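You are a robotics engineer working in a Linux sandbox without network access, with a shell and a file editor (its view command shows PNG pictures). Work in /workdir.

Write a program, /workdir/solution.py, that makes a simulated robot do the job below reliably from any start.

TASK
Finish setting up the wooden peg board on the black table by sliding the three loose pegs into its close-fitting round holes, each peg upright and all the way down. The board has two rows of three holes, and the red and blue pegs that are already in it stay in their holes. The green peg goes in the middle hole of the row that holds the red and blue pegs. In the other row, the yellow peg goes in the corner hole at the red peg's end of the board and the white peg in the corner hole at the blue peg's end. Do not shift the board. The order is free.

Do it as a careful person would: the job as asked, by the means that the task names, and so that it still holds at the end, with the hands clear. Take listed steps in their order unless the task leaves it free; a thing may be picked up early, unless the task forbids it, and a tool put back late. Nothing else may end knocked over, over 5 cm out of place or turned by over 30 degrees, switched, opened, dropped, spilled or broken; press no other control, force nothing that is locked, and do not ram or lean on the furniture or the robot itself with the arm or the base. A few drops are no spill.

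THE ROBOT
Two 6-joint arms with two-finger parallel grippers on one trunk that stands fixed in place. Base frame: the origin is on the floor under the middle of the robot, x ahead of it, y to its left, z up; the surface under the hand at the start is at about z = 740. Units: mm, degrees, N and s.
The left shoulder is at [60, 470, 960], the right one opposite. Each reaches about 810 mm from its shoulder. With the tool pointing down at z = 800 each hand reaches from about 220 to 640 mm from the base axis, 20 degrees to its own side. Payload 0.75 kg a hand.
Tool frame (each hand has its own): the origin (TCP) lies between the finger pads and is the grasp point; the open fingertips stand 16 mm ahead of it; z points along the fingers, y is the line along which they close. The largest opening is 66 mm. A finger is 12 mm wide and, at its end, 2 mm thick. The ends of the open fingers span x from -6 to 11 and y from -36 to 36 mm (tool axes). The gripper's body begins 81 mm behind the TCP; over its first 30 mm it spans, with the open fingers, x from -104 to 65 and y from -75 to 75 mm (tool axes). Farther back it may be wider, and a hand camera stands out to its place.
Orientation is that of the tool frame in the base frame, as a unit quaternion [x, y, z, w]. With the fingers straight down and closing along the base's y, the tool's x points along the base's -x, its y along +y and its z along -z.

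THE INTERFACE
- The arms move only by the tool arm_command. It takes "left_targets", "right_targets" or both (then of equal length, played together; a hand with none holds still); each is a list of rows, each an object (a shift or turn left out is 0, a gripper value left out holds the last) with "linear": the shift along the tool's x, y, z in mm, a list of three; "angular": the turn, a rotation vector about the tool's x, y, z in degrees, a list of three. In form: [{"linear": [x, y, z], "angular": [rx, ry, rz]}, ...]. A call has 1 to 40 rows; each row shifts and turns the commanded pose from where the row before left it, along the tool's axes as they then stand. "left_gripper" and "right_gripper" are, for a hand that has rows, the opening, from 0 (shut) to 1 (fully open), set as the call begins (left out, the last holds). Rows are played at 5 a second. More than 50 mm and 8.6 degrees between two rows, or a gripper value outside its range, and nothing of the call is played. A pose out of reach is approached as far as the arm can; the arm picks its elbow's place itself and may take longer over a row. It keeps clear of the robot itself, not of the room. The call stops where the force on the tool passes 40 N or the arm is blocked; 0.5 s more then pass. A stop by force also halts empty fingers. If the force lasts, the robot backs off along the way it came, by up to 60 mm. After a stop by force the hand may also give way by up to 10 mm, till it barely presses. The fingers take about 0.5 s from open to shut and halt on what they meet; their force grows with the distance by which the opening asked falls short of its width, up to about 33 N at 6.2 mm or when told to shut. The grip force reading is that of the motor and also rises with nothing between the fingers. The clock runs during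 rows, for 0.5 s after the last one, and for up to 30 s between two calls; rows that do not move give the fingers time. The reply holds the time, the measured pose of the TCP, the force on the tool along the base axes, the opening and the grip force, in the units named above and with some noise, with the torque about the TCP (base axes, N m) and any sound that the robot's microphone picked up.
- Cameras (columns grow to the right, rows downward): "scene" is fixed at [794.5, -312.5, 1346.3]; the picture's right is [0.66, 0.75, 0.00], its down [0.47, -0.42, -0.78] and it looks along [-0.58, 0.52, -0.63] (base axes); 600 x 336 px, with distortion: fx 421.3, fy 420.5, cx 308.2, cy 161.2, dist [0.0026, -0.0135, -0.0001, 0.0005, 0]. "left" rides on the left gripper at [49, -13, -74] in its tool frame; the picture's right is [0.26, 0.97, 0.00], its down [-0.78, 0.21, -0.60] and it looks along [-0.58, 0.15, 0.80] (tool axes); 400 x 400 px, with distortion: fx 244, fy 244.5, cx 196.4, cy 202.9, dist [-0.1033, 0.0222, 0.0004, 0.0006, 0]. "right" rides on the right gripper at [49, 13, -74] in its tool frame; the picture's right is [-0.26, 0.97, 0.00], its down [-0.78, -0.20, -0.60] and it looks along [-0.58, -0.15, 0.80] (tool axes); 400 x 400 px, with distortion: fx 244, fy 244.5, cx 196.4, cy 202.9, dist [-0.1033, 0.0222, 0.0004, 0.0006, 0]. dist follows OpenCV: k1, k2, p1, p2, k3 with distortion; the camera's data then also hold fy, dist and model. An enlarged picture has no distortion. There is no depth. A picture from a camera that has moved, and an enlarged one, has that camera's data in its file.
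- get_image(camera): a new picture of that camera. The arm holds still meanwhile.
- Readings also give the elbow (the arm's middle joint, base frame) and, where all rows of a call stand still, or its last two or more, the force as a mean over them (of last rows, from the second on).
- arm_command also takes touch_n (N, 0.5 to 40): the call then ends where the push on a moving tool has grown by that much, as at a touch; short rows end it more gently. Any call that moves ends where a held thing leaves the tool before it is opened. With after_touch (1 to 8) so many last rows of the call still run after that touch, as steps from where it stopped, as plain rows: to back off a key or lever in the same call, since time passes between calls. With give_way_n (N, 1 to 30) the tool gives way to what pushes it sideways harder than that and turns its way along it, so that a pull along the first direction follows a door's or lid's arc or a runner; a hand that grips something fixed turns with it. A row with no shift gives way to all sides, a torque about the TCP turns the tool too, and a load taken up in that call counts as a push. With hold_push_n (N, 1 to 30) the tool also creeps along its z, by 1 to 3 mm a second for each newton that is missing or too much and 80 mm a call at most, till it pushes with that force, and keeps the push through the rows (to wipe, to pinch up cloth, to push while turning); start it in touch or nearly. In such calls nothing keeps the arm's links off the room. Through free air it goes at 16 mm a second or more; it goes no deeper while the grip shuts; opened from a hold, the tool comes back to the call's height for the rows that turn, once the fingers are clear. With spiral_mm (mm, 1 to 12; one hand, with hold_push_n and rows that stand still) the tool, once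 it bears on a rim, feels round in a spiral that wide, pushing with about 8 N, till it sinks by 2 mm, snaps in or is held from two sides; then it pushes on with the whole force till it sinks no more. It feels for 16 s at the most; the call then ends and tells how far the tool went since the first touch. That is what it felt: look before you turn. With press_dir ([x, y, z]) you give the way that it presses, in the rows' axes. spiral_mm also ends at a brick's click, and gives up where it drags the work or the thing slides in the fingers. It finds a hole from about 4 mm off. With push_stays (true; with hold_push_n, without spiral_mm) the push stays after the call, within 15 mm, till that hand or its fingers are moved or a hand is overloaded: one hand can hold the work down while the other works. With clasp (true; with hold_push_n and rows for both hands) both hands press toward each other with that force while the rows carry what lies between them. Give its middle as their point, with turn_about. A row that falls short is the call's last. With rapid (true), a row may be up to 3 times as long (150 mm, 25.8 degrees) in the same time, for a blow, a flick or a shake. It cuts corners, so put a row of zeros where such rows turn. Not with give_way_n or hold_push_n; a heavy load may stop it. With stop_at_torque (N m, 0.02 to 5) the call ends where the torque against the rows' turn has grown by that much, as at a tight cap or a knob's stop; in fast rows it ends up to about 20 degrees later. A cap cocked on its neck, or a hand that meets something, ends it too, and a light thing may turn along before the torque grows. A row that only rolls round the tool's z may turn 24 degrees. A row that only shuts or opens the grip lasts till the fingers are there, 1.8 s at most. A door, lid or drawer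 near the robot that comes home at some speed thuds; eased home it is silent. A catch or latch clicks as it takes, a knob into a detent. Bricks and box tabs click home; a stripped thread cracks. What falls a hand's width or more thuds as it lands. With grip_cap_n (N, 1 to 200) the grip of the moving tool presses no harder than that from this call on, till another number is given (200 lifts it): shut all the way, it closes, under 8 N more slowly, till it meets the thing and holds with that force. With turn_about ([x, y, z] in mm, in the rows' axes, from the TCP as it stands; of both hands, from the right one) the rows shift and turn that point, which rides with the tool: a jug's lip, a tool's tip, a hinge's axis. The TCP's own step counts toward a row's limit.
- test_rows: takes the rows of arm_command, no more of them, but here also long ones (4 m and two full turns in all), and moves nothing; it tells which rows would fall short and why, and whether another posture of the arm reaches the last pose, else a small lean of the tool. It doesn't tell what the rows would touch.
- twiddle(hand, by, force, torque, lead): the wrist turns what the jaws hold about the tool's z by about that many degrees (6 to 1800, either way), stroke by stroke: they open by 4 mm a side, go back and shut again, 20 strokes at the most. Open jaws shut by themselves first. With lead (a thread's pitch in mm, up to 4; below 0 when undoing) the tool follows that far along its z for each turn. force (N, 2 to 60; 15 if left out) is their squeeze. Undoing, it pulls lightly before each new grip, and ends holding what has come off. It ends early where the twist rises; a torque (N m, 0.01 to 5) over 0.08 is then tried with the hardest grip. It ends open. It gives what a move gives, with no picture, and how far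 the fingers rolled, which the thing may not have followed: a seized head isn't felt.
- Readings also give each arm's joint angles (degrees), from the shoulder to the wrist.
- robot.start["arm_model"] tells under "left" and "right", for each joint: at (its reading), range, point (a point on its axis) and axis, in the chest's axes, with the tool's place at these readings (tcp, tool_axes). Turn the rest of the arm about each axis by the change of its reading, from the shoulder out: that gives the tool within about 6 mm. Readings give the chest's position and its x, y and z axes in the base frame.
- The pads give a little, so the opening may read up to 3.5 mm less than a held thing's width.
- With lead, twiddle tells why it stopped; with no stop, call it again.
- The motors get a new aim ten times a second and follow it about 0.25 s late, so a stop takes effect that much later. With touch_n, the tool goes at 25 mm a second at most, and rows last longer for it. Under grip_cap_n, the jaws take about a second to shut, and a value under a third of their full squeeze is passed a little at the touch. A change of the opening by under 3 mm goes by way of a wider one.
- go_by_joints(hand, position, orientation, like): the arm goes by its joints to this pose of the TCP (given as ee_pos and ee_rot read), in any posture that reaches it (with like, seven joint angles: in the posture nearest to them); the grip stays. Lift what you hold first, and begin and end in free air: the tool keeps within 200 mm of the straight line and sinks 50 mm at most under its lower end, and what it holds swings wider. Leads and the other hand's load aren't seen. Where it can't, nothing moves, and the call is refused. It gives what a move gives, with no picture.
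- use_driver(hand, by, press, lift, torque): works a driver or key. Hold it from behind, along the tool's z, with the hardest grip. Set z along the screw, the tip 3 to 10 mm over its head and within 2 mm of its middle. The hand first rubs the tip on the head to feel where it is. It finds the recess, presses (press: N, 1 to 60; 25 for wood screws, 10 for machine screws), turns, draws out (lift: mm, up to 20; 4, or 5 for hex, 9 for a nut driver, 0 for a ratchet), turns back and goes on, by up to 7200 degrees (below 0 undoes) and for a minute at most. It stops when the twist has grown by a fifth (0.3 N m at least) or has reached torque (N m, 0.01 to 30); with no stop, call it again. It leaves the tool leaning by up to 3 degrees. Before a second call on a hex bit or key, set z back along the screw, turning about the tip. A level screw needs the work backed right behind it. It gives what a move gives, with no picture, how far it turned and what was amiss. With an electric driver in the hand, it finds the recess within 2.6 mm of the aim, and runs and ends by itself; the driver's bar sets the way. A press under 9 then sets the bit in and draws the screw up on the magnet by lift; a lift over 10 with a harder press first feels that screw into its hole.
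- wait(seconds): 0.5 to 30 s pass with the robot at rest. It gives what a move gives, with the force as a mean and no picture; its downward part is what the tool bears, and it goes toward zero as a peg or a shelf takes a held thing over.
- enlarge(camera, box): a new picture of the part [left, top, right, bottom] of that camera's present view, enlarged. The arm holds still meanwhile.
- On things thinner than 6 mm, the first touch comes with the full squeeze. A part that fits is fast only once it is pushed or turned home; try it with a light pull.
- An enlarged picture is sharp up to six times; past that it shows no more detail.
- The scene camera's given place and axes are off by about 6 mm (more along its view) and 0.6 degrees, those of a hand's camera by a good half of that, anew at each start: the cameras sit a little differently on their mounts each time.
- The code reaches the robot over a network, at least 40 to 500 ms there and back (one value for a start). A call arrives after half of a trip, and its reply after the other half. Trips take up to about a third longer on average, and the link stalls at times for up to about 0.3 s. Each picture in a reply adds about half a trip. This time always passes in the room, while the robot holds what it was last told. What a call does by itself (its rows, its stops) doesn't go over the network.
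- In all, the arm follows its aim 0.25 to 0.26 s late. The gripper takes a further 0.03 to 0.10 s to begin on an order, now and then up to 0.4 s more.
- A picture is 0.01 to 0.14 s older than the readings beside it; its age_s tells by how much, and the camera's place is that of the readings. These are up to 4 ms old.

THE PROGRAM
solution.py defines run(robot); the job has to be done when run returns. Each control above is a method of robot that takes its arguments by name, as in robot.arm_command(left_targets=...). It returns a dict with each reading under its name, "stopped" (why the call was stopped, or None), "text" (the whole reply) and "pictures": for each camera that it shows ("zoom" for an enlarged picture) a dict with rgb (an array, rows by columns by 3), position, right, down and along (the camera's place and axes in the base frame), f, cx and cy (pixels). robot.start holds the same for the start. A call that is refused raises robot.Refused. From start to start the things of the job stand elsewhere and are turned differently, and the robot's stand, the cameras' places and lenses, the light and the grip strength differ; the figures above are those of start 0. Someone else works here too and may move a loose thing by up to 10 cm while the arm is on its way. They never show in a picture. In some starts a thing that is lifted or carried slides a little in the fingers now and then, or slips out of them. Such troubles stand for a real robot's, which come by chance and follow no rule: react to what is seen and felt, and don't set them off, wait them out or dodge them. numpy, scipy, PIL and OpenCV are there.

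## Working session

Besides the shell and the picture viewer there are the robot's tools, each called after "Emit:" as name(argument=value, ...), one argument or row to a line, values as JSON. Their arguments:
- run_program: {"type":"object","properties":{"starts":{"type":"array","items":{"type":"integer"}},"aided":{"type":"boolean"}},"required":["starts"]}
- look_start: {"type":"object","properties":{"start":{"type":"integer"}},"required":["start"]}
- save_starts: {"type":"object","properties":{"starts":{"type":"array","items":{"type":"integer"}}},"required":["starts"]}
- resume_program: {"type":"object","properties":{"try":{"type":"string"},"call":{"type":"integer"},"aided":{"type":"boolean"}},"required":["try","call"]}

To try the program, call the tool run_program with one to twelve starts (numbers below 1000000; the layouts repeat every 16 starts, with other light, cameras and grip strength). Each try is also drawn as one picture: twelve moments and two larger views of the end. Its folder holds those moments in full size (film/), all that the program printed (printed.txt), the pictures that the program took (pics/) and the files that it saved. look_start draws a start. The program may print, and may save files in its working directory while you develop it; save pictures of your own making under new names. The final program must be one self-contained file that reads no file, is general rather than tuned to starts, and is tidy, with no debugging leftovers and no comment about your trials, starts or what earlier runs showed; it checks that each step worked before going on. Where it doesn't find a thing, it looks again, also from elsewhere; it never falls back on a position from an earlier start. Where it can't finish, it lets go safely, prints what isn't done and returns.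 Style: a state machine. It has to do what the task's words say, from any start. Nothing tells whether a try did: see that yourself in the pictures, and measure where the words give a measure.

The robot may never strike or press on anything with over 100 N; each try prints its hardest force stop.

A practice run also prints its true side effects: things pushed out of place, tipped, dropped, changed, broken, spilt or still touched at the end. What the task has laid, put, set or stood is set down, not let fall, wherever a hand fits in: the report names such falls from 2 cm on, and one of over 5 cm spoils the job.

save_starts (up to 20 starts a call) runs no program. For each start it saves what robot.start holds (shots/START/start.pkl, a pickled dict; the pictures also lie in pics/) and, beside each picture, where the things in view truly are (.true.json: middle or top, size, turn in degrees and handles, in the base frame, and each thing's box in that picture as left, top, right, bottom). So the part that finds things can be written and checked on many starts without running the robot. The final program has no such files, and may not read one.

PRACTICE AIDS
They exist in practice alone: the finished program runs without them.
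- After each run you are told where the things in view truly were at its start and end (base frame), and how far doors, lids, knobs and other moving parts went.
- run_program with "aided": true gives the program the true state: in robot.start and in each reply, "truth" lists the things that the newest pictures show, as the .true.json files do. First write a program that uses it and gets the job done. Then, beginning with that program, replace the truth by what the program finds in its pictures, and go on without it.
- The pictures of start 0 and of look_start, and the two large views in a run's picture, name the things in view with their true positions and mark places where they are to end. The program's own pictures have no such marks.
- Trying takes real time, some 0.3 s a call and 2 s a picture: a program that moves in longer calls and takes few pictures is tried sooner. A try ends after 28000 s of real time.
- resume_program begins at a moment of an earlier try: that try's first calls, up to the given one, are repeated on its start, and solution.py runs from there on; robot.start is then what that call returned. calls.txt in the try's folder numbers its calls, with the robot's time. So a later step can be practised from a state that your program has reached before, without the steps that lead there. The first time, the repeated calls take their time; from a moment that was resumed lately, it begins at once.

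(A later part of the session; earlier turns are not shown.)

Emit:
run_program(
  starts=[300000,300001,300002,300003,300004,300005,300006,300007,300008,300009,300010,300011],
)

```text
start 300000: the program ran to its end; ended at 1365 s after 747 calls; force stops 0; side effects: peg board was pushed out of place; picture: runs/029_start300000/film.png
truly, at the start (base frame, mm): wooden peg middle [518.0, -67.0, 770.0], turned -159.0 degrees; back middle hole top [448.0, 50.0, 746.0], turned -90.0 degrees; wooden peg middle [444.0, 180.0, 770.0], turned -90.0 degrees; front left hole top [400.0, 98.0, 746.0], turned -90.0 degrees; wooden peg middle [416.0, -88.0, 770.0], turned 5.0 degrees; front right hole top [400.0, 2.0, 746.0], turned -90.0 degrees; wooden peg middle [448.0, 98.0, 776.0], turned -90.0 degrees; peg board middle [424.0, 50.0, 753.0], turned -90.0 degrees; wooden peg middle [448.0, 2.0, 776.0], turned -90.0 degrees; tumbler middle [595.0, 130.0, 786.0], turned -90.0 degrees; foam ball middle [614.0, -788.0, 770.0], turned -53.0 degrees; foam ball middle [620.0, -877.0, 783.0], turned -57.0 degrees; foam ball middle [658.0, -592.0, 773.0], turned -75.0 degrees; lid middle [730.0, 130.0, 900.0], turned -60.0 degrees; fourth target rod middle [697.0, -727.0, 772.0], turned to 0.0 degrees (shut 0.0, open 8.0)
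truly, at the end (base frame, mm): wooden peg middle [450.0, 107.0, 776.0], turned -146.0 degrees; back middle hole top [450.0, 107.0, 746.0], turned -98.0 degrees; wooden peg middle [447.0, 193.0, 770.0], turned -88.0 degrees; front left hole top [410.0, 161.0, 746.0], turned -98.0 degrees; wooden peg middle [358.0, 4.0, 750.0], turned -42.0 degrees; front right hole top [396.0, 66.0, 746.0], turned -98.0 degrees; foam ball middle [626.0, -401.0, 772.0], turned -87.0 degrees; wooden peg middle [457.0, 155.0, 776.0], turned -98.0 degrees; foam ball middle [658.0, -592.0, 773.0], turned -75.0 degrees; spare ball middle [690.0, 493.0, 775.0], turned -90.0 degrees; peg board middle [427.0, 110.0, 753.0], turned -98.0 degrees; spare ball middle [684.0, 566.0, 775.0], turned -90.0 degrees; second target rod middle [702.0, -396.0, 774.0], turned to 0.0 degrees (shut 0.0, open 8.0)
truly, parts that move: fourth target rod turns from 0 (shut) to 8 (open) degrees: 0 at the start, 0 to 0 on the way, 0 at the end; second target rod turns from 0 (shut) to 8 (open) degrees: 0 at the start, 0 to 0 on the way, 0 at the end; first target rod turns from 0 (shut) to 8 (open) degrees: -0 at the start, -0 to -0 on the way, -0 at the end; seventh target button slides from 0 (shut) to 3 (open) mm: -0 at the start, -0 to -0 on the way, -0 at the end
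A step was cut short: the goal is out of reach
A step was cut short: the goal is out of reach
A step was cut short: the goal is out of reach
A step was cut short: the goal is out of reach
A step was cut short: the goal is out of reach
A step was cut short: the goal is out of reach
A step was cut short: the goal is out of reach
A step was cut short: stopped in row 5 (right hand): the held thing left the tool; the commanded pose is now the measured one
A step was cut short: the goal is out of reach
A step was cut short: the goal is out of reach
A step was cut short: the goal is out of reach
A step was cut short: the goal is out of reach
A step was cut short: the goal is out of reach
A step was cut short: the goal is out of reach
A step was cut short: the goal is out of reach
A step was cut short: the goal is out of reach
Not done: the white peg is not in its hole.
Not done: the yellow peg is not in its hole.

start 300001: the program ran to its end; ended at 191 s after 104 calls; force stops 0; side effects: none; picture: runs/029_start300001/film.png
truly, at the start (base frame, mm): wooden peg middle [419.0, 27.0, 770.0], turned -164.0 degrees; back middle hole top [354.0, 114.0, 746.0], turned -90.0 degrees; wooden peg middle [350.0, 244.0, 770.0], turned -90.0 degrees; front left hole top [306.0, 162.0, 746.0], turned -90.0 degrees; wooden peg middle [288.0, -39.0, 770.0], turned -47.0 degrees; front right hole top [306.0, 66.0, 746.0], turned -90.0 degrees; wooden peg middle [354.0, 66.0, 776.0], turned -90.0 degrees; peg board middle [330.0, 114.0, 753.0], turned -90.0 degrees; wooden peg middle [354.0, 162.0, 776.0], turned -90.0 degrees; tumbler middle [595.0, 80.0, 786.0], turned -90.0 degrees; lid middle [730.0, 80.0, 900.0], turned -60.0 degrees; travel mug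 middle [730.0, 80.0, 816.0], turned -60.0 degrees
truly, at the end (base frame, mm): wooden peg middle [354.0, 114.0, 776.0], turned -166.0 degrees; back middle hole top [354.0, 114.0, 746.0], turned -90.0 degrees; wooden peg middle [306.0, 162.0, 776.0], turned -105.0 degrees; front left hole top [306.0, 162.0, 746.0], turned -90.0 degrees; wooden peg middle [306.0, 66.0, 776.0], turned -27.0 degrees; front right hole top [306.0, 66.0, 746.0], turned -90.0 degrees; wooden peg middle [354.0, 162.0, 776.0], turned -90.0 degrees; foam ball middle [626.0, -451.0, 772.0], turned -87.0 degrees; peg board middle [330.0, 114.0, 753.0], turned -90.0 degrees; spare ball middle [690.0, 443.0, 775.0], turned -90.0 degrees; second target rod middle [702.0, -446.0, 774.0], turned to 0.0 degrees (shut 0.0, open 8.0); foam ball middle [658.0, -642.0, 773.0], turned -75.0 degrees; wooden peg middle [354.0, 66.0, 776.0], turned -90.0 degrees
truly, parts that move: second target rod turns from 0 (shut) to 8 (open) degrees: 0 at the start, 0 to 0 on the way, 0 at the end

start 300002: the program ran to its end; ended at 223 s after 116 calls; force stops 0; side effects: none; picture: runs/029_start300002/film.png
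truly, at the start (base frame, mm): wooden peg middle [467.0, -34.0, 770.0], turned -145.0 degrees; back middle hole top [354.0, 95.0, 746.0], turned -90.0 degrees; wooden peg middle [350.0, 225.0, 770.0], turned -90.0 degrees; front left hole top [306.0, 143.0, 746.0], turned -90.0 degrees; wooden peg middle [294.0, -59.0, 770.0], turned -25.0 degrees; front right hole top [306.0, 47.0, 746.0], turned -90.0 degrees; wooden peg middle [354.0, 143.0, 776.0], turned -90.0 degrees; wooden peg middle [354.0, 47.0, 776.0], turned -90.0 degrees; peg board middle [330.0, 95.0, 753.0], turned -90.0 degrees; tumbler middle [595.0, 80.0, 786.0], turned -90.0 degrees; lid middle [730.0, 80.0, 900.0], turned -60.0 degrees; spare ball middle [690.0, 443.0, 775.0], turned -90.0 degrees; travel mug middle [730.0, 80.0, 816.0], turned -60.0 degrees
truly, at the end (base frame, mm): wooden peg middle [353.0, 95.0, 776.0], turned -167.0 degrees; back middle hole top [354.0, 95.0, 746.0], turned -90.0 degrees; wooden peg middle [306.0, 143.0, 776.0], turned -97.0 degrees; front left hole top [306.0, 143.0, 746.0], turned -90.0 degrees; wooden peg middle [306.0, 47.0, 776.0], turned -5.0 degrees; front right hole top [306.0, 47.0, 746.0], turned -90.0 degrees; foam ball middle [626.0, -451.0, 772.0], turned -87.0 degrees; wooden peg middle [354.0, 143.0, 776.0], turned -90.0 degrees; spare ball middle [690.0, 443.0, 775.0], turned -90.0 degrees; spare ball middle [684.0, 516.0, 775.0], turned -90.0 degrees; peg board middle [330.0, 95.0, 753.0], turned -90.0 degrees; second target rod middle [702.0, -446.0, 774.0], turned to 0.0 degrees (shut 0.0, open 8.0); foam ball middle [658.0, -642.0, 773.0], turned -75.0 degrees
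truly, parts that move: second target rod turns from 0 (shut) to 8 (open) degrees: 0 at the start, 0 to 0 on the way, 0 at the end

start 300003: the program ran to its end; ended at 230 s after 113 calls; force stops 0; side effects: none; picture: runs/029_start300003/film.png
truly, at the start (base frame, mm): wooden peg middle [433.0, -97.0, 770.0], turned -120.0 degrees; back middle hole top [304.0, 70.0, 746.0], turned -90.0 degrees; wooden peg middle [300.0, 200.0, 770.0], turned -90.0 degrees; front left hole top [256.0, 118.0, 746.0], turned -90.0 degrees; wooden peg middle [282.0, -147.0, 770.0], turned 36.0 degrees; front right hole top [256.0, 22.0, 746.0], turned -90.0 degrees; wooden peg middle [304.0, 118.0, 776.0], turned -90.0 degrees; wooden peg middle [304.0, 22.0, 776.0], turned -90.0 degrees; peg board middle [280.0, 70.0, 753.0], turned -90.0 degrees; tumbler middle [545.0, 30.0, 786.0], turned -90.0 degrees; lid middle [680.0, 30.0, 900.0], turned -60.0 degrees; travel mug middle [680.0, 30.0, 816.0], turned -60.0 degrees
truly, at the end (base frame, mm): wooden peg middle [304.0, 70.0, 776.0], turned -103.0 degrees; back middle hole top [304.0, 70.0, 746.0], turned -90.0 degrees; wooden peg middle [256.0, 118.0, 776.0], turned -85.0 degrees; front left hole top [256.0, 118.0, 746.0], turned -90.0 degrees; wooden peg middle [256.0, 22.0, 776.0], turned 65.0 degrees; front right hole top [256.0, 22.0, 746.0], turned -90.0 degrees; foam ball middle [576.0, -501.0, 772.0], turned -87.0 degrees; spare ball middle [640.0, 393.0, 775.0], turned -90.0 degrees; second target rod middle [652.0, -496.0, 774.0], turned to 0.0 degrees (shut 0.0, open 8.0); wooden peg middle [304.0, 118.0, 776.0], turned -90.0 degrees; foam ball middle [608.0, -692.0, 773.0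], turned -75.0 degrees; ball tray middle [700.0, 430.0, 757.0], turned -88.0 degrees
truly, parts that move: second target rod turns from 0 (shut) to 8 (open) degrees: 0 at the start, 0 to 0 on the way, 0 at the end

start 300004: the program ran to its end; ended at 219 s after 103 calls; force stops 0; side effects: none; picture: runs/029_start300004/film.png
truly, at the start (base frame, mm): wooden peg middle [490.0, -180.0, 770.0], turned -149.0 degrees; back middle hole top [404.0, -84.0, 746.0], turned -90.0 degrees; wooden peg middle [400.0, 46.0, 770.0], turned -90.0 degrees; front left hole top [356.0, -36.0, 746.0], turned -90.0 degrees; wooden peg middle [378.0, -347.0, 770.0], turned -168.0 degrees; front right hole top [356.0, -132.0, 746.0], turned -90.0 degrees; wooden peg middle [404.0, -36.0, 776.0], turned -90.0 degrees; peg board middle [380.0, -84.0, 753.0], turned -90.0 degrees; wooden peg middle [404.0, -132.0, 776.0], turned -90.0 degrees; tumbler middle [645.0, 30.0, 786.0], turned -90.0 degrees; foam ball middle [676.0, -501.0, 772.0], turned -87.0 degrees; lid middle [780.0, 30.0, 900.0], turned -60.0 degrees
truly, at the end (base frame, mm): wooden peg middle [405.0, -84.0, 776.0], turned -131.0 degrees; back middle hole top [404.0, -84.0, 746.0], turned -90.0 degrees; wooden peg middle [356.0, -36.0, 776.0], turned -93.0 degrees; front left hole top [356.0, -36.0, 746.0], turned -90.0 degrees; wooden peg middle [356.0, -132.0, 776.0], turned -141.0 degrees; front right hole top [356.0, -132.0, 746.0], turned -90.0 degrees; wooden peg middle [404.0, -132.0, 776.0], turned -90.0 degrees; foam ball middle [676.0, -501.0, 772.0], turned -87.0 degrees; peg board middle [380.0, -84.0, 753.0], turned -90.0 degrees
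truly, parts that move: second target rod turns from 0 (shut) to 8 (open) degrees: 0 at the start, 0 to 0 on the way, 0 at the end

start 300005: the program ran to its end; ended at 217 s after 100 calls; force stops 0; side effects: none; picture: runs/029_start300005/film.png
truly, at the start (base frame, mm): wooden peg middle [461.0, -72.0, 770.0], turned -151.0 degrees; back middle hole top [354.0, 71.0, 746.0], turned -90.0 degrees; wooden peg middle [350.0, 201.0, 770.0], turned -90.0 degrees; front left hole top [306.0, 119.0, 746.0], turned -90.0 degrees; wooden peg middle [332.0, -37.0, 770.0], turned -43.0 degrees; front right hole top [306.0, 23.0, 746.0], turned -90.0 degrees; wooden peg middle [354.0, 119.0, 776.0], turned -90.0 degrees; wooden peg middle [354.0, 23.0, 776.0], turned -90.0 degrees; peg board middle [330.0, 71.0, 753.0], turned -90.0 degrees; tumbler middle [595.0, 80.0, 786.0], turned -90.0 degrees; lid middle [730.0, 80.0, 900.0], turned -60.0 degrees; travel mug middle [730.0, 80.0, 816.0], turned -60.0 degrees
truly, at the end (base frame, mm): wooden peg middle [354.0, 72.0, 776.0], turned -121.0 degrees; back middle hole top [354.0, 71.0, 746.0], turned -90.0 degrees; wooden peg middle [306.0, 120.0, 776.0], turned -94.0 degrees; front left hole top [306.0, 120.0, 746.0], turned -90.0 degrees; wooden peg middle [306.0, 24.0, 776.0], turned -40.0 degrees; front right hole top [306.0, 24.0, 746.0], turned -90.0 degrees; foam ball middle [626.0, -451.0, 772.0], turned -87.0 degrees; wooden peg middle [354.0, 119.0, 776.0], turned -90.0 degrees; second target rod middle [702.0, -446.0, 774.0], turned to 0.0 degrees (shut 0.0, open 8.0); foam ball middle [658.0, -642.0, 773.0], turned -75.0 degrees
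truly, parts that move: second target rod turns from 0 (shut) to 8 (open) degrees: 0 at the start, 0 to 0 on the way, 0 at the end

start 300006: the program ran to its end; ended at 263 s after 118 calls; force stops 0; side effects: none; picture: runs/029_start300006/film.png
truly, at the start (base frame, mm): wooden peg middle [338.0, -146.0, 770.0], turned -150.0 degrees; back middle hole top [304.0, 45.0, 746.0], turned -90.0 degrees; wooden peg middle [300.0, 175.0, 770.0], turned -90.0 degrees; front left hole top [256.0, 93.0, 746.0], turned -90.0 degrees; wooden peg middle [257.0, -199.0, 770.0], turned 9.0 degrees; front right hole top [256.0, -3.0, 746.0], turned -90.0 degrees; wooden peg middle [304.0, 93.0, 776.0], turned -90.0 degrees; wooden peg middle [304.0, -3.0, 776.0], turned -90.0 degrees; peg board middle [280.0, 45.0, 753.0], turned -90.0 degrees; tumbler middle [545.0, 80.0, 786.0], turned -90.0 degrees; lid middle [680.0, 80.0, 900.0], turned -60.0 degrees; travel mug middle [680.0, 80.0, 816.0], turned -60.0 degrees; foam ball middle [576.0, -451.0, 772.0], turned -87.0 degrees
truly, at the end (base frame, mm): wooden peg middle [304.0, 46.0, 776.0], turned -144.0 degrees; back middle hole top [304.0, 46.0, 746.0], turned -90.0 degrees; wooden peg middle [256.0, 94.0, 776.0], turned -68.0 degrees; front left hole top [256.0, 94.0, 746.0], turned -90.0 degrees; wooden peg middle [256.0, -2.0, 776.0], turned 9.0 degrees; front right hole top [256.0, -2.0, 746.0], turned -90.0 degrees; foam ball middle [576.0, -451.0, 772.0], turned -87.0 degrees; second target rod middle [652.0, -446.0, 774.0], turned to 0.0 degrees (shut 0.0, open 8.0); foam ball middle [608.0, -642.0, 773.0], turned -75.0 degrees; wooden peg middle [304.0, 94.0, 776.0], turned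 -90.0 degrees; fifth target rod middle [667.0, -627.0, 774.0], turned to 0.0 degrees (shut 0.0, open 8.0)
truly, parts that move: second target rod turns from 0 (shut) to 8 (open) degrees: 0 at the start, 0 to 0 on the way, 0 at the end; fifth target rod turns from 0 (shut) to 8 (open) degrees: 0 at the start, 0 to 0 on the way, 0 at the end

start 300007: the program ran to its end; ended at 365 s after 175 calls; force stops 0; side effects: none; picture: runs/029_start300007/film.png
truly, at the start (base frame, mm): wooden peg middle [408.0, -194.0, 770.0], turned -33.0 degrees; back middle hole top [354.0, 40.0, 746.0], turned -90.0 degrees; wooden peg middle [350.0, 170.0, 770.0], turned -90.0 degrees; front left hole top [306.0, 88.0, 746.0], turned -90.0 degrees; wooden peg middle [289.0, -81.0, 770.0], turned 70.0 degrees; front right hole top [306.0, -8.0, 746.0], turned -90.0 degrees; wooden peg middle [354.0, -8.0, 776.0], turned -90.0 degrees; peg board middle [330.0, 40.0, 753.0], turned -90.0 degrees; wooden peg middle [354.0, 88.0, 776.0], turned -90.0 degrees; tumbler middle [595.0, 30.0, 786.0], turned -90.0 degrees; lid middle [730.0, 30.0, 900.0], turned -60.0 degrees; travel mug middle [730.0, 30.0, 816.0], turned -60.0 degrees
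truly, at the end (base frame, mm): wooden peg middle [355.0, 40.0, 776.0], turned -7.0 degrees; back middle hole top [354.0, 40.0, 746.0], turned -90.0 degrees; wooden peg middle [307.0, 88.0, 776.0], turned -95.0 degrees; front left hole top [306.0, 88.0, 746.0], turned -90.0 degrees; wooden peg middle [306.0, -8.0, 776.0], turned 57.0 degrees; front right hole top [306.0, -8.0, 746.0], turned -90.0 degrees; foam ball middle [626.0, -501.0, 772.0], turned -87.0 degrees; wooden peg middle [354.0, 88.0, 776.0], turned -90.0 degrees; second target rod middle [702.0, -496.0, 774.0], turned to 0.0 degrees (shut 0.0, open 8.0)
truly, parts that move: second target rod turns from 0 (shut) to 8 (open) degrees: 0 at the start, 0 to 0 on the way, 0 at the end

start 300008: the program ran to its end; ended at 210 s after 106 calls; force stops 0; side effects: none; picture: runs/029_start300008/film.png
truly, at the start (base frame, mm): wooden peg middle [479.0, 35.0, 770.0], turned -105.0 degrees; back middle hole top [354.0, 169.0, 746.0], turned -90.0 degrees; wooden peg middle [350.0, 299.0, 770.0], turned -90.0 degrees; front left hole top [306.0, 217.0, 746.0], turned -90.0 degrees; wooden peg middle [305.0, 48.0, 770.0], turned 89.0 degrees; front right hole top [306.0, 121.0, 746.0], turned -90.0 degrees; foam ball middle [658.0, -592.0, 773.0], turned -75.0 degrees; wooden peg middle [354.0, 217.0, 776.0], turned -90.0 degrees; foam ball middle [614.0, -788.0, 770.0], turned -53.0 degrees; foam ball middle [626.0, -401.0, 772.0], turned -87.0 degrees; fifth target rod middle [717.0, -577.0, 774.0], turned to 0.0 degrees (shut 0.0, open 8.0); peg board middle [330.0, 169.0, 753.0], turned -90.0 degrees; fourth target rod middle [697.0, -727.0, 772.0], turned to 0.0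 degrees (shut 0.0, open 8.0); wooden peg middle [354.0, 121.0, 776.0], turned -90.0 degrees; foam ball middle [620.0, -877.0, 783.0], turned -57.0 degrees; spare ball middle [690.0, 493.0, 775.0], turned -90.0 degrees
truly, at the end (base frame, mm): wooden peg middle [355.0, 168.0, 776.0], turned -96.0 degrees; back middle hole top [355.0, 168.0, 746.0], turned -90.0 degrees; wooden peg middle [307.0, 217.0, 776.0], turned -105.0 degrees; front left hole top [307.0, 217.0, 746.0], turned -90.0 degrees; wooden peg middle [307.0, 121.0, 776.0], turned 94.0 degrees; front right hole top [307.0, 121.0, 746.0], turned -90.0 degrees; wooden peg middle [355.0, 216.0, 776.0], turned -90.0 degrees; peg board middle [331.0, 168.0, 753.0], turned -90.0 degrees; foam ball middle [626.0, -401.0, 772.0], turned -87.0 degrees; wooden peg middle [355.0, 120.0, 776.0], turned -90.0 degrees; foam ball middle [658.0, -592.0, 773.0], turned -75.0 degrees; spare ball middle [690.0, 493.0, 775.0], turned -90.0 degrees; spare ball middle [684.0, 566.0, 775.0], turned -90.0 degrees; second target rod middle [702.0, -396.0, 774.0], turned to 0.0 degrees (shut 0.0, open 8.0)
truly, parts that move: fifth target rod turns from 0 (shut) to 8 (open) degrees: 0 at the start, 0 to 0 on the way, 0 at the end; fourth target rod turns from 0 (shut) to 8 (open) degrees: 0 at the start, 0 to 0 on the way, 0 at the end; sixth target rod turns from 0 (shut) to 8 (open) degrees: 0 at the start, 0 to 0 on the way, 0 at the end; second target rod turns from 0 (shut) to 8 (open) degrees: 0 at the start, 0 to 0 on the way, 0 at the end

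start 300009: the program ran to its end; ended at 236 s after 111 calls; force stops 0; side effects: none; picture: runs/029_start300009/film.png
truly, at the start (base frame, mm): wooden peg middle [459.0, -62.0, 770.0], turned -177.0 degrees; back middle hole top [354.0, 38.0, 746.0], turned -90.0 degrees; wooden peg middle [350.0, 168.0, 770.0], turned -90.0 degrees; front left hole top [306.0, 86.0, 746.0], turned -90.0 degrees; wooden peg middle [326.0, -206.0, 770.0], turned -60.0 degrees; front right hole top [306.0, -10.0, 746.0], turned -90.0 degrees; wooden peg middle [354.0, 86.0, 776.0], turned -90.0 degrees; wooden peg middle [354.0, -10.0, 776.0], turned -90.0 degrees; peg board middle [330.0, 38.0, 753.0], turned -90.0 degrees; tumbler middle [595.0, 80.0, 786.0], turned -90.0 degrees; lid middle [730.0, 80.0, 900.0], turned -60.0 degrees; travel mug middle [730.0, 80.0, 816.0], turned -60.0 degrees
truly, at the end (base frame, mm): wooden peg middle [354.0, 39.0, 776.0], turned -160.0 degrees; back middle hole top [354.0, 39.0, 746.0], turned -90.0 degrees; wooden peg middle [306.0, 87.0, 776.0], turned -103.0 degrees; front left hole top [306.0, 87.0, 746.0], turned -90.0 degrees; wooden peg middle [306.0, -9.0, 776.0], turned -38.0 degrees; front right hole top [306.0, -9.0, 746.0], turned -90.0 degrees; foam ball middle [626.0, -451.0, 772.0], turned -87.0 degrees; wooden peg middle [354.0, 87.0, 776.0], turned -90.0 degrees; second target rod middle [702.0, -446.0, 774.0], turned to 0.0 degrees (shut 0.0, open 8.0); foam ball middle [658.0, -642.0, 773.0], turned -75.0 degrees
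truly, parts that move: second target rod turns from 0 (shut) to 8 (open) degrees: 0 at the start, 0 to 0 on the way, 0 at the end

start 300010: the program ran to its end; ended at 185 s after 94 calls; force stops 0; side effects: none; picture: runs/029_start300010/film.png
truly, at the start (base frame, mm): wooden peg middle [429.0, -125.0, 770.0], turned 82.0 degrees; back middle hole top [363.0, 0.0, 746.0], turned -90.0 degrees; wooden peg middle [359.0, 130.0, 770.0], turned -90.0 degrees; front left hole top [315.0, 48.0, 746.0], turned -90.0 degrees; wooden peg middle [283.0, -153.0, 770.0], turned 180.0 degrees; front right hole top [315.0, -48.0, 746.0], turned -90.0 degrees; wooden peg middle [363.0, 48.0, 776.0], turned -90.0 degrees; wooden peg middle [363.0, -48.0, 776.0], turned -90.0 degrees; peg board middle [339.0, 0.0, 753.0], turned -90.0 degrees; tumbler middle [545.0, 80.0, 786.0], turned -90.0 degrees; lid middle [680.0, 80.0, 900.0], turned -60.0 degrees; travel mug middle [680.0, 80.0, 816.0], turned -60.0 degrees
truly, at the end (base frame, mm): wooden peg middle [364.0, 0.0, 776.0], turned 102.0 degrees; back middle hole top [363.0, 0.0, 746.0], turned -90.0 degrees; wooden peg middle [316.0, 48.0, 776.0], turned -102.0 degrees; front left hole top [315.0, 48.0, 746.0], turned -90.0 degrees; wooden peg middle [316.0, -48.0, 776.0], turned 176.0 degrees; front right hole top [315.0, -48.0, 746.0], turned -90.0 degrees; foam ball middle [576.0, -451.0, 772.0], turned -87.0 degrees; spare ball middle [640.0, 443.0, 775.0], turned -90.0 degrees; spare ball middle [634.0, 516.0, 775.0], turned -90.0 degrees; second target rod middle [652.0, -446.0, 774.0], turned to 0.0 degrees (shut 0.0, open 8.0); foam ball middle [608.0, -642.0, 773.0],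 turned -75.0 degrees; spare ball middle [703.0, 513.0, 775.0], turned -90.0 degrees; fifth target rod middle [667.0, -627.0, 774.0], turned to 0.0 degrees (shut 0.0, open 8.0); ball tray middle [700.0, 480.0, 757.0], turned -88.0 degrees
truly, parts that move: second target rod turns from 0 (shut) to 8 (open) degrees: 0 at the start, 0 to 0 on the way, 0 at the end; fifth target rod turns from 0 (shut) to 8 (open) degrees: 0 at the start, 0 to 0 on the way, 0 at the end

start 300011: the program ran to its end; ended at 213 s after 106 calls; force stops 0; side effects: none; picture: runs/029_start300011/film.png
truly, at the start (base frame, mm): wooden peg middle [543.0, -182.0, 770.0], turned 10.0 degrees; back middle hole top [450.0, 0.0, 746.0], turned -90.0 degrees; wooden peg middle [446.0, 130.0, 770.0], turned -90.0 degrees; front left hole top [402.0, 48.0, 746.0], turned -90.0 degrees; wooden peg middle [421.0, -143.0, 770.0], turned 154.0 degrees; front right hole top [402.0, -48.0, 746.0], turned -90.0 degrees; wooden peg middle [450.0, -48.0, 776.0], turned -90.0 degrees; peg board middle [426.0, 0.0, 753.0], turned -90.0 degrees; wooden peg middle [450.0, 48.0, 776.0], turned -90.0 degrees; foam ball middle [626.0, -451.0, 772.0], turned -87.0 degrees; tumbler middle [595.0, 80.0, 786.0], turned -90.0 degrees
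truly, at the end (base frame, mm): wooden peg middle [450.0, 0.0, 776.0], turned 50.0 degrees; back middle hole top [450.0, 0.0, 746.0], turned -90.0 degrees; wooden peg middle [402.0, 48.0, 776.0], turned -96.0 degrees; front left hole top [402.0, 48.0, 746.0], turned -90.0 degrees; wooden peg middle [402.0, -48.0, 776.0], turned 164.0 degrees; front right hole top [402.0, -48.0, 746.0], turned -90.0 degrees; foam ball middle [626.0, -451.0, 772.0], turned -87.0 degrees; spare ball middle [684.0, 516.0, 775.0], turned -90.0 degrees; spare ball middle [690.0, 443.0, 775.0], turned -90.0 degrees; second target rod middle [702.0, -446.0, 774.0], turned to 0.0 degrees (shut 0.0, open 8.0); foam ball middle [658.0, -642.0, 773.0], turned -75.0 degrees
truly, parts that move: second target rod turns from 0 (shut) to 8 (open) degrees: 0 at the start, 0 to 0 on the way, 0 at the end; first target rod turns from 0 (shut) to 8 (open) degrees: -0 at the start, -0 to -0 on the way, -0 at the end
```

```bash
cd /workdir; ls; ls runs/029_start300000 | head; head -c 6000 runs/029_start300000/printed.txt; wc -l runs/029_start300000/calls.txt
```

```text
build.sh
dev
pics
runs
shots
solution.py
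src
start0
calls.txt
film
film.png
pics
printed.txt
solution.py
A step was cut short: the goal is out of reach
A step was cut short: the goal is out of reach
A step was cut short: the goal is out of reach
A step was cut short: the goal is out of reach
A step was cut short: the goal is out of reach
A step was cut short: the goal is out of reach
A step was cut short: the goal is out of reach
A step was cut short: stopped in row 5 (right hand): the held thing left the tool; the commanded pose is now the measured one
A step was cut short: the goal is out of reach
A step was cut short: the goal is out of reach
A step was cut short: the goal is out of reach
A step was cut short: the goal is out of reach
A step was cut short: the goal is out of reach
A step was cut short: the goal is out of reach
A step was cut short: the goal is out of reach
A step was cut short: the goal is out of reach
Not done: the white peg is not in its hole.
Not done: the yellow peg is not in its hole.
747 runs/029_start300000/calls.txt
```

```bash
cd /workdir; cat src/0_head.py src/2_arm.py
```

```text
"""Slide the green, yellow and white pegs into their holes in the peg board.

The scene camera gives a rough map. The hand cameras then fit the outlines of peg and board, which
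shows where the hand truly is, and the arm closes the rest with small joint steps. Job is the state
machine. Lengths are in mm, angles in degrees, poses are 4 x 4 matrices.
"""
import itertools

import cv2
import numpy as np
from numpy.linalg import inv, norm
from scipy.sparse.csgraph import shortest_path
from scipy.spatial.transform import Rotation

ORIGIN, UP = np.zeros(3), np.array([0.0, 0.0, 1.0])
TABLE_Z = 740.0

# A peg's frame lies in the middle of its foot, z along the peg.
PEG_RADIUS, PEG_LENGTH, PEG_CHAMFER = 9.5, 60.0, 0.7

# The board's frame lies in the middle of its top, x toward the row of the red and blue pegs.
BOARD_HALF, BOARD_HEIGHT, BOARD_BEVEL = np.array([50.0, 75.0]), 26.0, 1.0
HOLE_RADIUS, HOLE_DEPTH, HOLE_PITCH = 10.4, 20.0, 48.0
HOLE_OF = {"red": (1, 1), "green": (1, 0), "blue": (1, -1),
           "yellow": (-1, 1), "spare": (-1, 0), "white": (-1, -1)}
WEDGES = [(tilt, 100 / tilt) for tilt in range(11, 22)]  # tilts and depths at which a peg can stick in a hole
FIXED, LOOSE = ("red", "blue"), ("green", "white", "yellow")

# A finger in the tool frame, y counted outward from its pad: the corners of the edges that the hand
# camera sees, those edges (from, to, samples), and the corners of its bulk.
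FINGER_CORNERS = np.array([[7.8, 0.7, 18.0], [-1.6, -0.1, 15.9], [-20.4, 5.2, -34.3], [13.4, 15.1, -11.6],
                           [1.8, 1.8, -2.1], [-17.9, 7.4, -55.2], [4.8, 2.8, -14.5]])
FINGER_EDGES = ((1, 2, 32), (0, 1, 8), (0, 3, 32), (4, 5, 24), (4, 6, 16))
FINGER_BULK = np.array([[7.8, 0.7, 18.0], [-1.6, -0.1, 15.9], [-30.0, 7.5, -60.0], [20.0, 32.0, -45.0],
                        [24.0, 4.0, -45.0], [-30.0, 38.0, -60.0]])
PINCH = np.array([2.0, 0.0, 8.0])
FULL_OPENING, PICK_OPENING, PLACE_OPENING = 66.0, 42.0, 31.0
FIRM_GRIP, LIGHT_GRIP = 200.0, 4.0

WORK_AREA = np.array([[190.0, -520.0], [720.0, 520.0]])
SHELF_EDGE = np.array([195.0, 835.0])
HOLD_HEIGHT, ROUTE_GAP, LEAST_SPARE_REACH = 41.0, 40.0, 16.0
HOVER_GAP, CROSSING_GAP, ENTRY_DEPTH, HOME_DEPTH = 7.5, 0.8, 7.0, 14.0
BOARD_Z = TABLE_Z + BOARD_HEIGHT
CARRY_Z, TURNING_Z, FREE_Z = BOARD_Z + 18.0, 870.0, 880.0
MOST_STATES, MOST_MISHAPS, MOST_SURVEYS, MOST_APPROACHES = 220, 15, 9, 9

# Angles between the fingers and a held peg: to put it into its hole, to stand it on the table from where it
# stood or from where it lay, and to lay it elsewhere.
LEANS, SHIFTING_LEANS = (10, 15, 20, 25, 30, 35), (15, 30, 45)
RAISING_LEANS, LAYING_LEANS = (55, 65), (80, 105, 125)


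# ---------------------------------------------------------------- geometry

def unit(v):
    return v / norm(v, axis=-1, keepdims=True)


def pose(rotation=None, position=(0, 0, 0)):
    result = np.eye(4)
    if rotation is not None:
        result[:3, :3] = rotation
    result[:3, 3] = position
    return result


def shifted(frame, by):
    return pose(position=by) @ frame


def apply(frame, points):
    return points @ frame[:3, :3].T + frame[:3, 3]


def turn(vector):
    return cv2.Rodrigues(np.radians(np.array(vector, float)))[0]


def turn_vector(rotation):
    return Rotation.from_matrix(rotation).as_rotvec(degrees=True)


def squared_up(columns):
    """The rotation whose axes are nearest to these."""
    return Rotation.from_matrix(np.column_stack(columns)).as_matrix()


def difference(goal, frame, point=ORIGIN):
    """The shift of a frame's point and the turn that bring it to the goal, in base axes."""
    return np.append(apply(goal, point) - apply(frame, point), turn_vector(goal[:3, :3] @ frame[:3, :3].T))


def turn_onto(a, b):
    """The smallest rotation that takes direction a to direction b."""
    return Rotation.align_vectors([b], [a])[0].as_matrix()


def angle_between(a, b):
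    return np.degrees(np.arccos(np.clip(unit(a) @ unit(b), -1, 1)))


def wrapped(degrees):
    return (degrees + 180) % 360 - 180


def heading(degrees):
    return np.array([np.cos(np.radians(degrees)), np.sin(np.radians(degrees)), 0.0])


def bearing(vector):
    return np.degrees(np.arctan2(vector[1], vector[0]))


def ring(radius, count, z=0.0):
    return np.array([radius * heading(a) + z * UP for a in np.arange(count) * 360 / count])


def grid(*axes):
    return np.stack(np.meshgrid(*axes, indexing="ij"), -1).reshape(-1, len(axes))


def span(reach, step):
    return np.arange(-reach, reach + step / 2, step)


def tool_rotation(azimuth, lean):
    """Fingers down and leaning toward the azimuth, closing across it, the hand camera behind them."""
    z = np.sin(np.radians(lean)) * heading(azimuth) - np.cos(np.radians(lean)) * UP
    y = heading(azimuth + 90)
    return np.column_stack([np.cross(y, z), y, z])


def placing(rotation, point, at):
    """The pose of that rotation which brings one of its points to a place."""
    return pose(rotation, at - rotation @ point)


def peg_body(start=0.0):
    slim = PEG_RADIUS - PEG_CHAMFER
    return np.vstack([ring(slim, 48, start), ring(PEG_RADIUS, 48, start + PEG_CHAMFER),
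                      ring(PEG_RADIUS, 48, PEG_LENGTH - PEG_CHAMFER), ring(slim, 48, PEG_LENGTH)])


PEG, SEATED_PEG = peg_body(), peg_body(HOLE_DEPTH)
PEG_MIDDLE, PEG_HOLD = UP * PEG_LENGTH / 2, UP * HOLD_HEIGHT
BOARD = np.vstack([grid([-1, 1], [-1, 1], [-1, 1]) * ([*BOARD_HALF, BOARD_HEIGHT / 2] - BOARD_BEVEL * (1 - face))
                   for face in np.eye(3)]) - BOARD_HEIGHT / 2 * UP
FINGER_POINTS = np.vstack([np.linspace(a, b, 8) for a, b in itertools.combinations(FINGER_BULK, 2)])
PALM_POINTS = grid(np.linspace(-104, 65, 13), np.linspace(-75, 75, 11), [-81, -111])


class Board:
    """The board's pose, and the side (+1 or -1 along its y) on which the red peg stands."""

    def __init__(self, frame, red_side):
        self.frame, self.red_side = frame, red_side

    def moved(self, frame):
        return Board(frame, self.red_side)

    def hole(self, name):
        """The middle of a hole's rim, in the board's frame."""
        row, column = HOLE_OF[name]
        return HOLE_PITCH * np.array([row / 2, column * self.red_side, 0.0])

    def mouth(self, name):
        return apply(self.frame, self.hole(name))

    def seat(self, name):
        """The pose of a peg that is all the way down in that hole."""
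        return self.frame @ pose(position=self.hole(name) - HOLE_DEPTH * UP)

    def distance(self, points):
        """How far points lie outside the board's outline."""
        local = np.abs(apply(inv(self.frame), points)[..., :2])
        return norm(np.maximum(local - BOARD_HALF, 0), axis=-1)


# ---------------------------------------------------------------- arm

class Interrupted(Exception):
    """A move was refused or stopped."""


class Chain:
    """One arm's kinematics: waist, shoulder, elbow, forearm roll, wrist pitch and wrist roll."""

    JOINTS = [0, 1, 3, 4, 5, 6]
    WEIGHTS = np.array([1.0, 1.0, 1.0, 0.5, 0.5, 0.5])

    def __init__(self, start, side):
        model = start["arm_model"][side]
        chest = pose(squared_up(start["chest axes"]), start["chest position"])
        self.rest = np.array(model["at"])[self.JOINTS]
        self.limits = np.array(model["range"])[self.JOINTS]
        self.points = apply(chest, np.array(model["point"])[self.JOINTS])
        self.axes = unit(np.array(model["axis"])[self.JOINTS] @ chest[:3, :3].T)
        self.tool = chest @ pose(squared_up(model["tool_axes"]), model["tcp"])
        self.shoulder, elbow, self.wrist = self.points[[1, 2, 4]]
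        self.length = norm(elbow - self.shoulder) + norm(self.wrist - elbow)
        self.wrist_in_tool = apply(inv(self.tool), self.wrist)

    def forward(self, joints, point=ORIGIN):
        """The tool's pose, and how one of its points shifts and it turns for a degree of each joint."""
        frame, axes, pivots = np.eye(4), np.zeros((6, 3)), np.zeros((6, 3))
        for i, change in enumerate(joints - self.rest):
            axes[i], pivots[i] = frame[:3, :3] @ self.axes[i], apply(frame, self.points[i])
            frame = frame @ placing(turn(change * self.axes[i]), self.points[i], self.points[i])
        tool = frame @ self.tool
        return tool, np.hstack([np.radians(np.cross(axes, apply(tool, point) - pivots)), axes]).T

    def solve(self, tool, joints, point=None, free=1):
        """The joint angles for a pose, sought from `joints` on. Where only some joints are free, the
        place of the point counts for more than the turn."""
        point = self.wrist_in_tool if point is None else point
        for _ in range(30):
            here, slopes = self.forward(joints, point)
            slopes, error = self.WEIGHTS[:, None] * slopes * free, self.WEIGHTS * difference(tool, here, point)
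            step = np.linalg.solve(slopes.T @ slopes + 1e-3 * np.eye(6), slopes.T @ error)
            joints = joints + step * 25 / max(np.abs(step).max(), 25)
            if norm(step) < 0.003:
                break
        return joints

    def spare_reach(self, tool):
        return self.length - norm(apply(tool, self.wrist_in_tool) - self.shoulder)

    def within_reach(self, tool):
        """That pose, drawn toward the shoulder if it is too far out."""
        inward = unit(self.shoulder - apply(tool, self.wrist_in_tool))
        return shifted(tool, max(LEAST_SPARE_REACH - self.spare_reach(tool), 0) * inward)

    def posture(self, tool):
        """Joint angles for a pose, with the wrist well bent and no joint near its limit, or None."""
        if self.spare_reach(tool) < 2:
            return None
        swing = bearing(apply(tool, self.wrist_in_tool) - self.shoulder) - bearing(self.wrist - self.shoulder)
        waist = self.rest[0] + wrapped(swing)
        joints = self.solve(tool, np.array([waist, 35, 50, 0, 80, wrapped(waist - bearing(tool[:3, 1]) + 90)]))
        joints[[3, 5]] = wrapped(joints[[3, 5]])
        inside = np.all((joints > self.limits[:, 0] + 4) & (joints < self.limits[:, 1] - 4))
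        reached = norm(difference(tool, self.forward(joints)[0])) < 0.5
        return joints if inside and reached and joints[4] > 20 and abs(joints[3]) < 120 else None


class Arm:
    """An arm whose soft joints stick and trail their aim, and whose hand truly points a few degrees off
    its reading. Poses given to it and taken from it are the corrected ones."""

    TRAIL = np.array([0.2, 1.25, 0.35, 0.15, 0.2, 0.3])
    SAG = np.array([0.0, -0.5, 0.0, 0.0, 0.0, 0.0])
    MOST_BIAS = 1.2
    LEAST_STEP = np.array([0.12, 0.35, 0.4, 0.0, 0.0, 0.5])
    SHOULDER, WRIST = np.arange(6) == 1, np.isin(np.arange(6), (3, 4))
    SHAKE = np.outer([1.5, -1.3, 1.1, -0.9, 0.75, -0.6, 0.5, -0.4, 0.3, -0.2, 0], [0, 0, 0, 0.7, 1, 0])
    STILL = {"linear": [0.0, 0.0, 0.0]}

    def __init__(self, robot, side):
        self.robot, self.side = robot, side
        self.chain = Chain(robot.start, side)
        self.twist, self.rise = np.eye(4), 0.0
        self._read(robot.start)
        self.aim, self.bias, self.trail, self.squeeze = self.chain.rest, self.SAG, self.TRAIL, FIRM_GRIP
        view = View(robot.start["pictures"][side])
        view.tool, view.opening = self.reading, FULL_OPENING
        self.stated_mount = inv(self.reading) @ view.camera
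        self.mount = shifted(self.stated_mount, find_mount_error(view))

    def _read(self, reply):
        rotation = Rotation.from_quat(reply[f"{self.side}_ee_rot"]).as_matrix()
        self.reading = pose(rotation, reply[f"{self.side}_ee_pos"])
        self.joints = np.array(reply[f"{self.side}_joint angles"])[Chain.JOINTS]
        self.opening = reply[f"{self.side}_grip_width"]

    def corrected(self, reading):
        return shifted(reading @ self.twist, self.rise * UP)

    def as_read(self, tool):
        return shifted(tool, -self.rise * UP) @ inv(self.twist)

    @property
    def tool(self):
        return self.corrected(self.reading)

    def look(self):
        view = View(self.robot.get_image(camera=self.side)["pictures"][self.side])
        view.tool, view.opening = self.corrected(view.camera @ inv(self.stated_mount)), self.opening
        view.camera = view.tool @ self.mount
        return view

    def level(self, view, frame, z):
        """Learn the hand's error from a frame in the view that truly is upright and at height z.
        Corrects the view, and returns the corrected frame."""
        reading, seen = self.as_read(view.tool), inv(view.tool) @ frame
        rotation = turn_onto(frame[:3, 2], UP) @ view.tool[:3, :3]
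        self.twist = pose(squared_up((reading[:3, :3].T @ rotation).T))
        self.rise += z - (self.corrected(reading) @ seen)[2, 3]
        view.tool = self.corrected(reading)
        view.camera = view.tool @ self.mount
        frame = view.tool @ seen
        return pose(turn(bearing(frame[:3, 0]) * UP), frame[:3, 3])

    def _play(self, aims, still=0, **options):
        """Lead the aim through these joint angles."""
        path = [self.aim]
        for aim in aims:
            change = difference(self.chain.forward(aim)[0], self.chain.forward(path[-1])[0])
            count = int(max(norm(change[:3]) / 42, norm(change[3:]) / 7.2)) + 1
            path += list(np.linspace(path[-1], aim, count + 1)[1:])
        tools = [self.chain.forward(aim)[0] for aim in path]
        if self.chain.spare_reach(tools[-1]) < 3:
            raise Interrupted("the goal is out of reach")
        steps = [inv(a) @ b for a, b in zip(tools, tools[1:])]
        rows = [{"linear": step[:3, 3].tolist(), "angular": turn_vector(step[:3, :3]).tolist()} for step in steps]
        rows += [self.STILL] * still
        for first in range(0, len(rows), 40):
            try:
                reply = self.robot.arm_command(**{f"{self.side}_targets": rows[first:first + 40]},
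                                               grip_cap_n=self.squeeze, **options)
            except self.robot.Refused as refusal:
                raise Interrupted(str(refusal)) from refusal
            self._read(reply)
            if reply["stopped"]:
                self.aim, self.bias = self.joints, self.SAG
                raise Interrupted(reply["stopped"])
            self.aim = path[min(first + 40, len(steps))]

    def _follow(self, path, free):
        """Take the free joints along a path, each aimed ahead by its trail while it moves, and leave them at
        ease. What they miss at the end teaches the bias and the trail."""
        ways = np.clip(np.diff([self.joints, *path], axis=0) / 0.03, -1, 1)
        trails = self.trail * ways
        last = path[-1] + trails[-1]
        aims = np.array([self.joints + 0.7 * trails[0], *(path + trails), last, last, path[-1]])
        self._play(np.where(free, aims + self.bias, self.aim))
        miss = np.clip(path[-1] - self.joints, -1, 1) * free
        self._learn(0.45 * miss)
        self.trail = np.clip(self.trail + 0.2 * miss * ways[-1], 0.5 * self.TRAIL, 1.4 * self.TRAIL)

    def _learn(self, change):
        """The bias is kept small, so that a hand which meets something does not press ever harder."""
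        self.bias = np.clip(self.bias + change, self.SAG - self.MOST_BIAS, self.SAG + self.MOST_BIAS)

    def _modelled(self, goal):
        """The present pose and a goal, both as the kinematic model has them."""
        here = self.chain.forward(self.joints)[0]
        return here, here @ inv(self.reading) @ self.as_read(goal)

    def set_opening(self, width):
        self._play([], still=4, **{f"{self.side}_gripper": min(width / FULL_OPENING, 1.0)})

    def travel(self, goal, point=ORIGIN, stride=25.0):
        """Bring a point of the tool straight to its place in the goal, at about `stride` mm a row."""
        here, goal = self._modelled(goal)
        if self.chain.spare_reach(goal) < 6:
            raise Interrupted("the goal is out of reach")
        last = self.chain.posture(goal)
        last = self.chain.solve(goal, self.joints) if last is None else last
        start, end = apply(here, point), apply(goal, point)
        swing = max(norm(difference(goal, here)[3:]), np.abs(last - self.joints).max())
        count = int(max(norm(end - start) / stride, swing / 4.5)) + 1
        shares = np.sin(np.arange(1, count + 1) / count * np.pi / 2) ** 2
        betweens = self.joints + np.outer(shares, last - self.joints)
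        poses = [placing(self.chain.forward(between)[0][:3, :3], point, start + share * (end - start))
                 for share, between in zip(shares, betweens)]
        path = np.array([self.chain.solve(tool, between) for tool, between in zip(poses, betweens)])
        free = np.abs(path - self.joints).max(0) >= self.LEAST_STEP
        self._follow(np.array([self.chain.solve(tool, np.where(free, joints, self.joints), point, free)
                               for tool, joints in zip(poses, path)]), free)

    def arc(self, point):
        """How far a point goes sideways while the shoulder alone raises it by 1 mm."""
        slope = self.chain.forward(self.joints, point)[1][:3, 1]
        return slope[:2] / slope[2]

    def trim(self, shift, point, slant):
        """Shift a point sideways by the wrist alone, which a fading shake keeps from sticking."""
        slopes = self.chain.forward(self.joints, point)[1] * self.WRIST
        step = np.linalg.lstsq(slopes[:2] - np.outer(slant, slopes[2]), shift, rcond=0.05)[0]
        wanted = self.joints + np.clip(step, -3, 3)
        self._play(np.where(self.WRIST, wanted + self.bias, self.aim) + self.SHAKE)
        self._learn(0.65 * self.WRIST * np.clip(wanted - self.joints, -1, 1))

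    def settle(self, goal, point, across, height, slant=(0, 0)):
        """Correct the pose till the point is that near to the line through its place, upright or slanted."""
        for _ in range(8):
            error = difference(goal, self.tool, point)
            sideways = error[:2] - error[2] * np.array(slant)
            if norm(sideways) > 6 or abs(error[2]) > height or norm(error[3:] * [1, 1, 0.5]) > 2:
                self.travel(goal, point, stride=8)
            elif norm(sideways) > across:
                self.trim(sideways, point, slant)
            else:
                break

    def slide(self, shift, point, free=SHOULDER | WRIST):
        """Move a point nearly straight up or down at a steady pace, with few joints. Returns how far it went."""
        here, before = self.chain.forward(self.joints)[0], apply(self.tool, point)
        steps = np.linspace(ORIGIN, shift, int(norm(shift) / 5.5) + 2)[1:]
        path = np.array([self.chain.solve(shifted(here, step), self.joints, point, free) for step in steps])
        self._follow(path, free)
        return norm(apply(self.tool, point) - before)

    def dip(self, drop, point):
        """Lower a point by the shoulder alone: however that joint lags, the point stays on its arc."""
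        return self.slide(-drop * np.append(self.arc(point), 1), point, self.SHOULDER)
```

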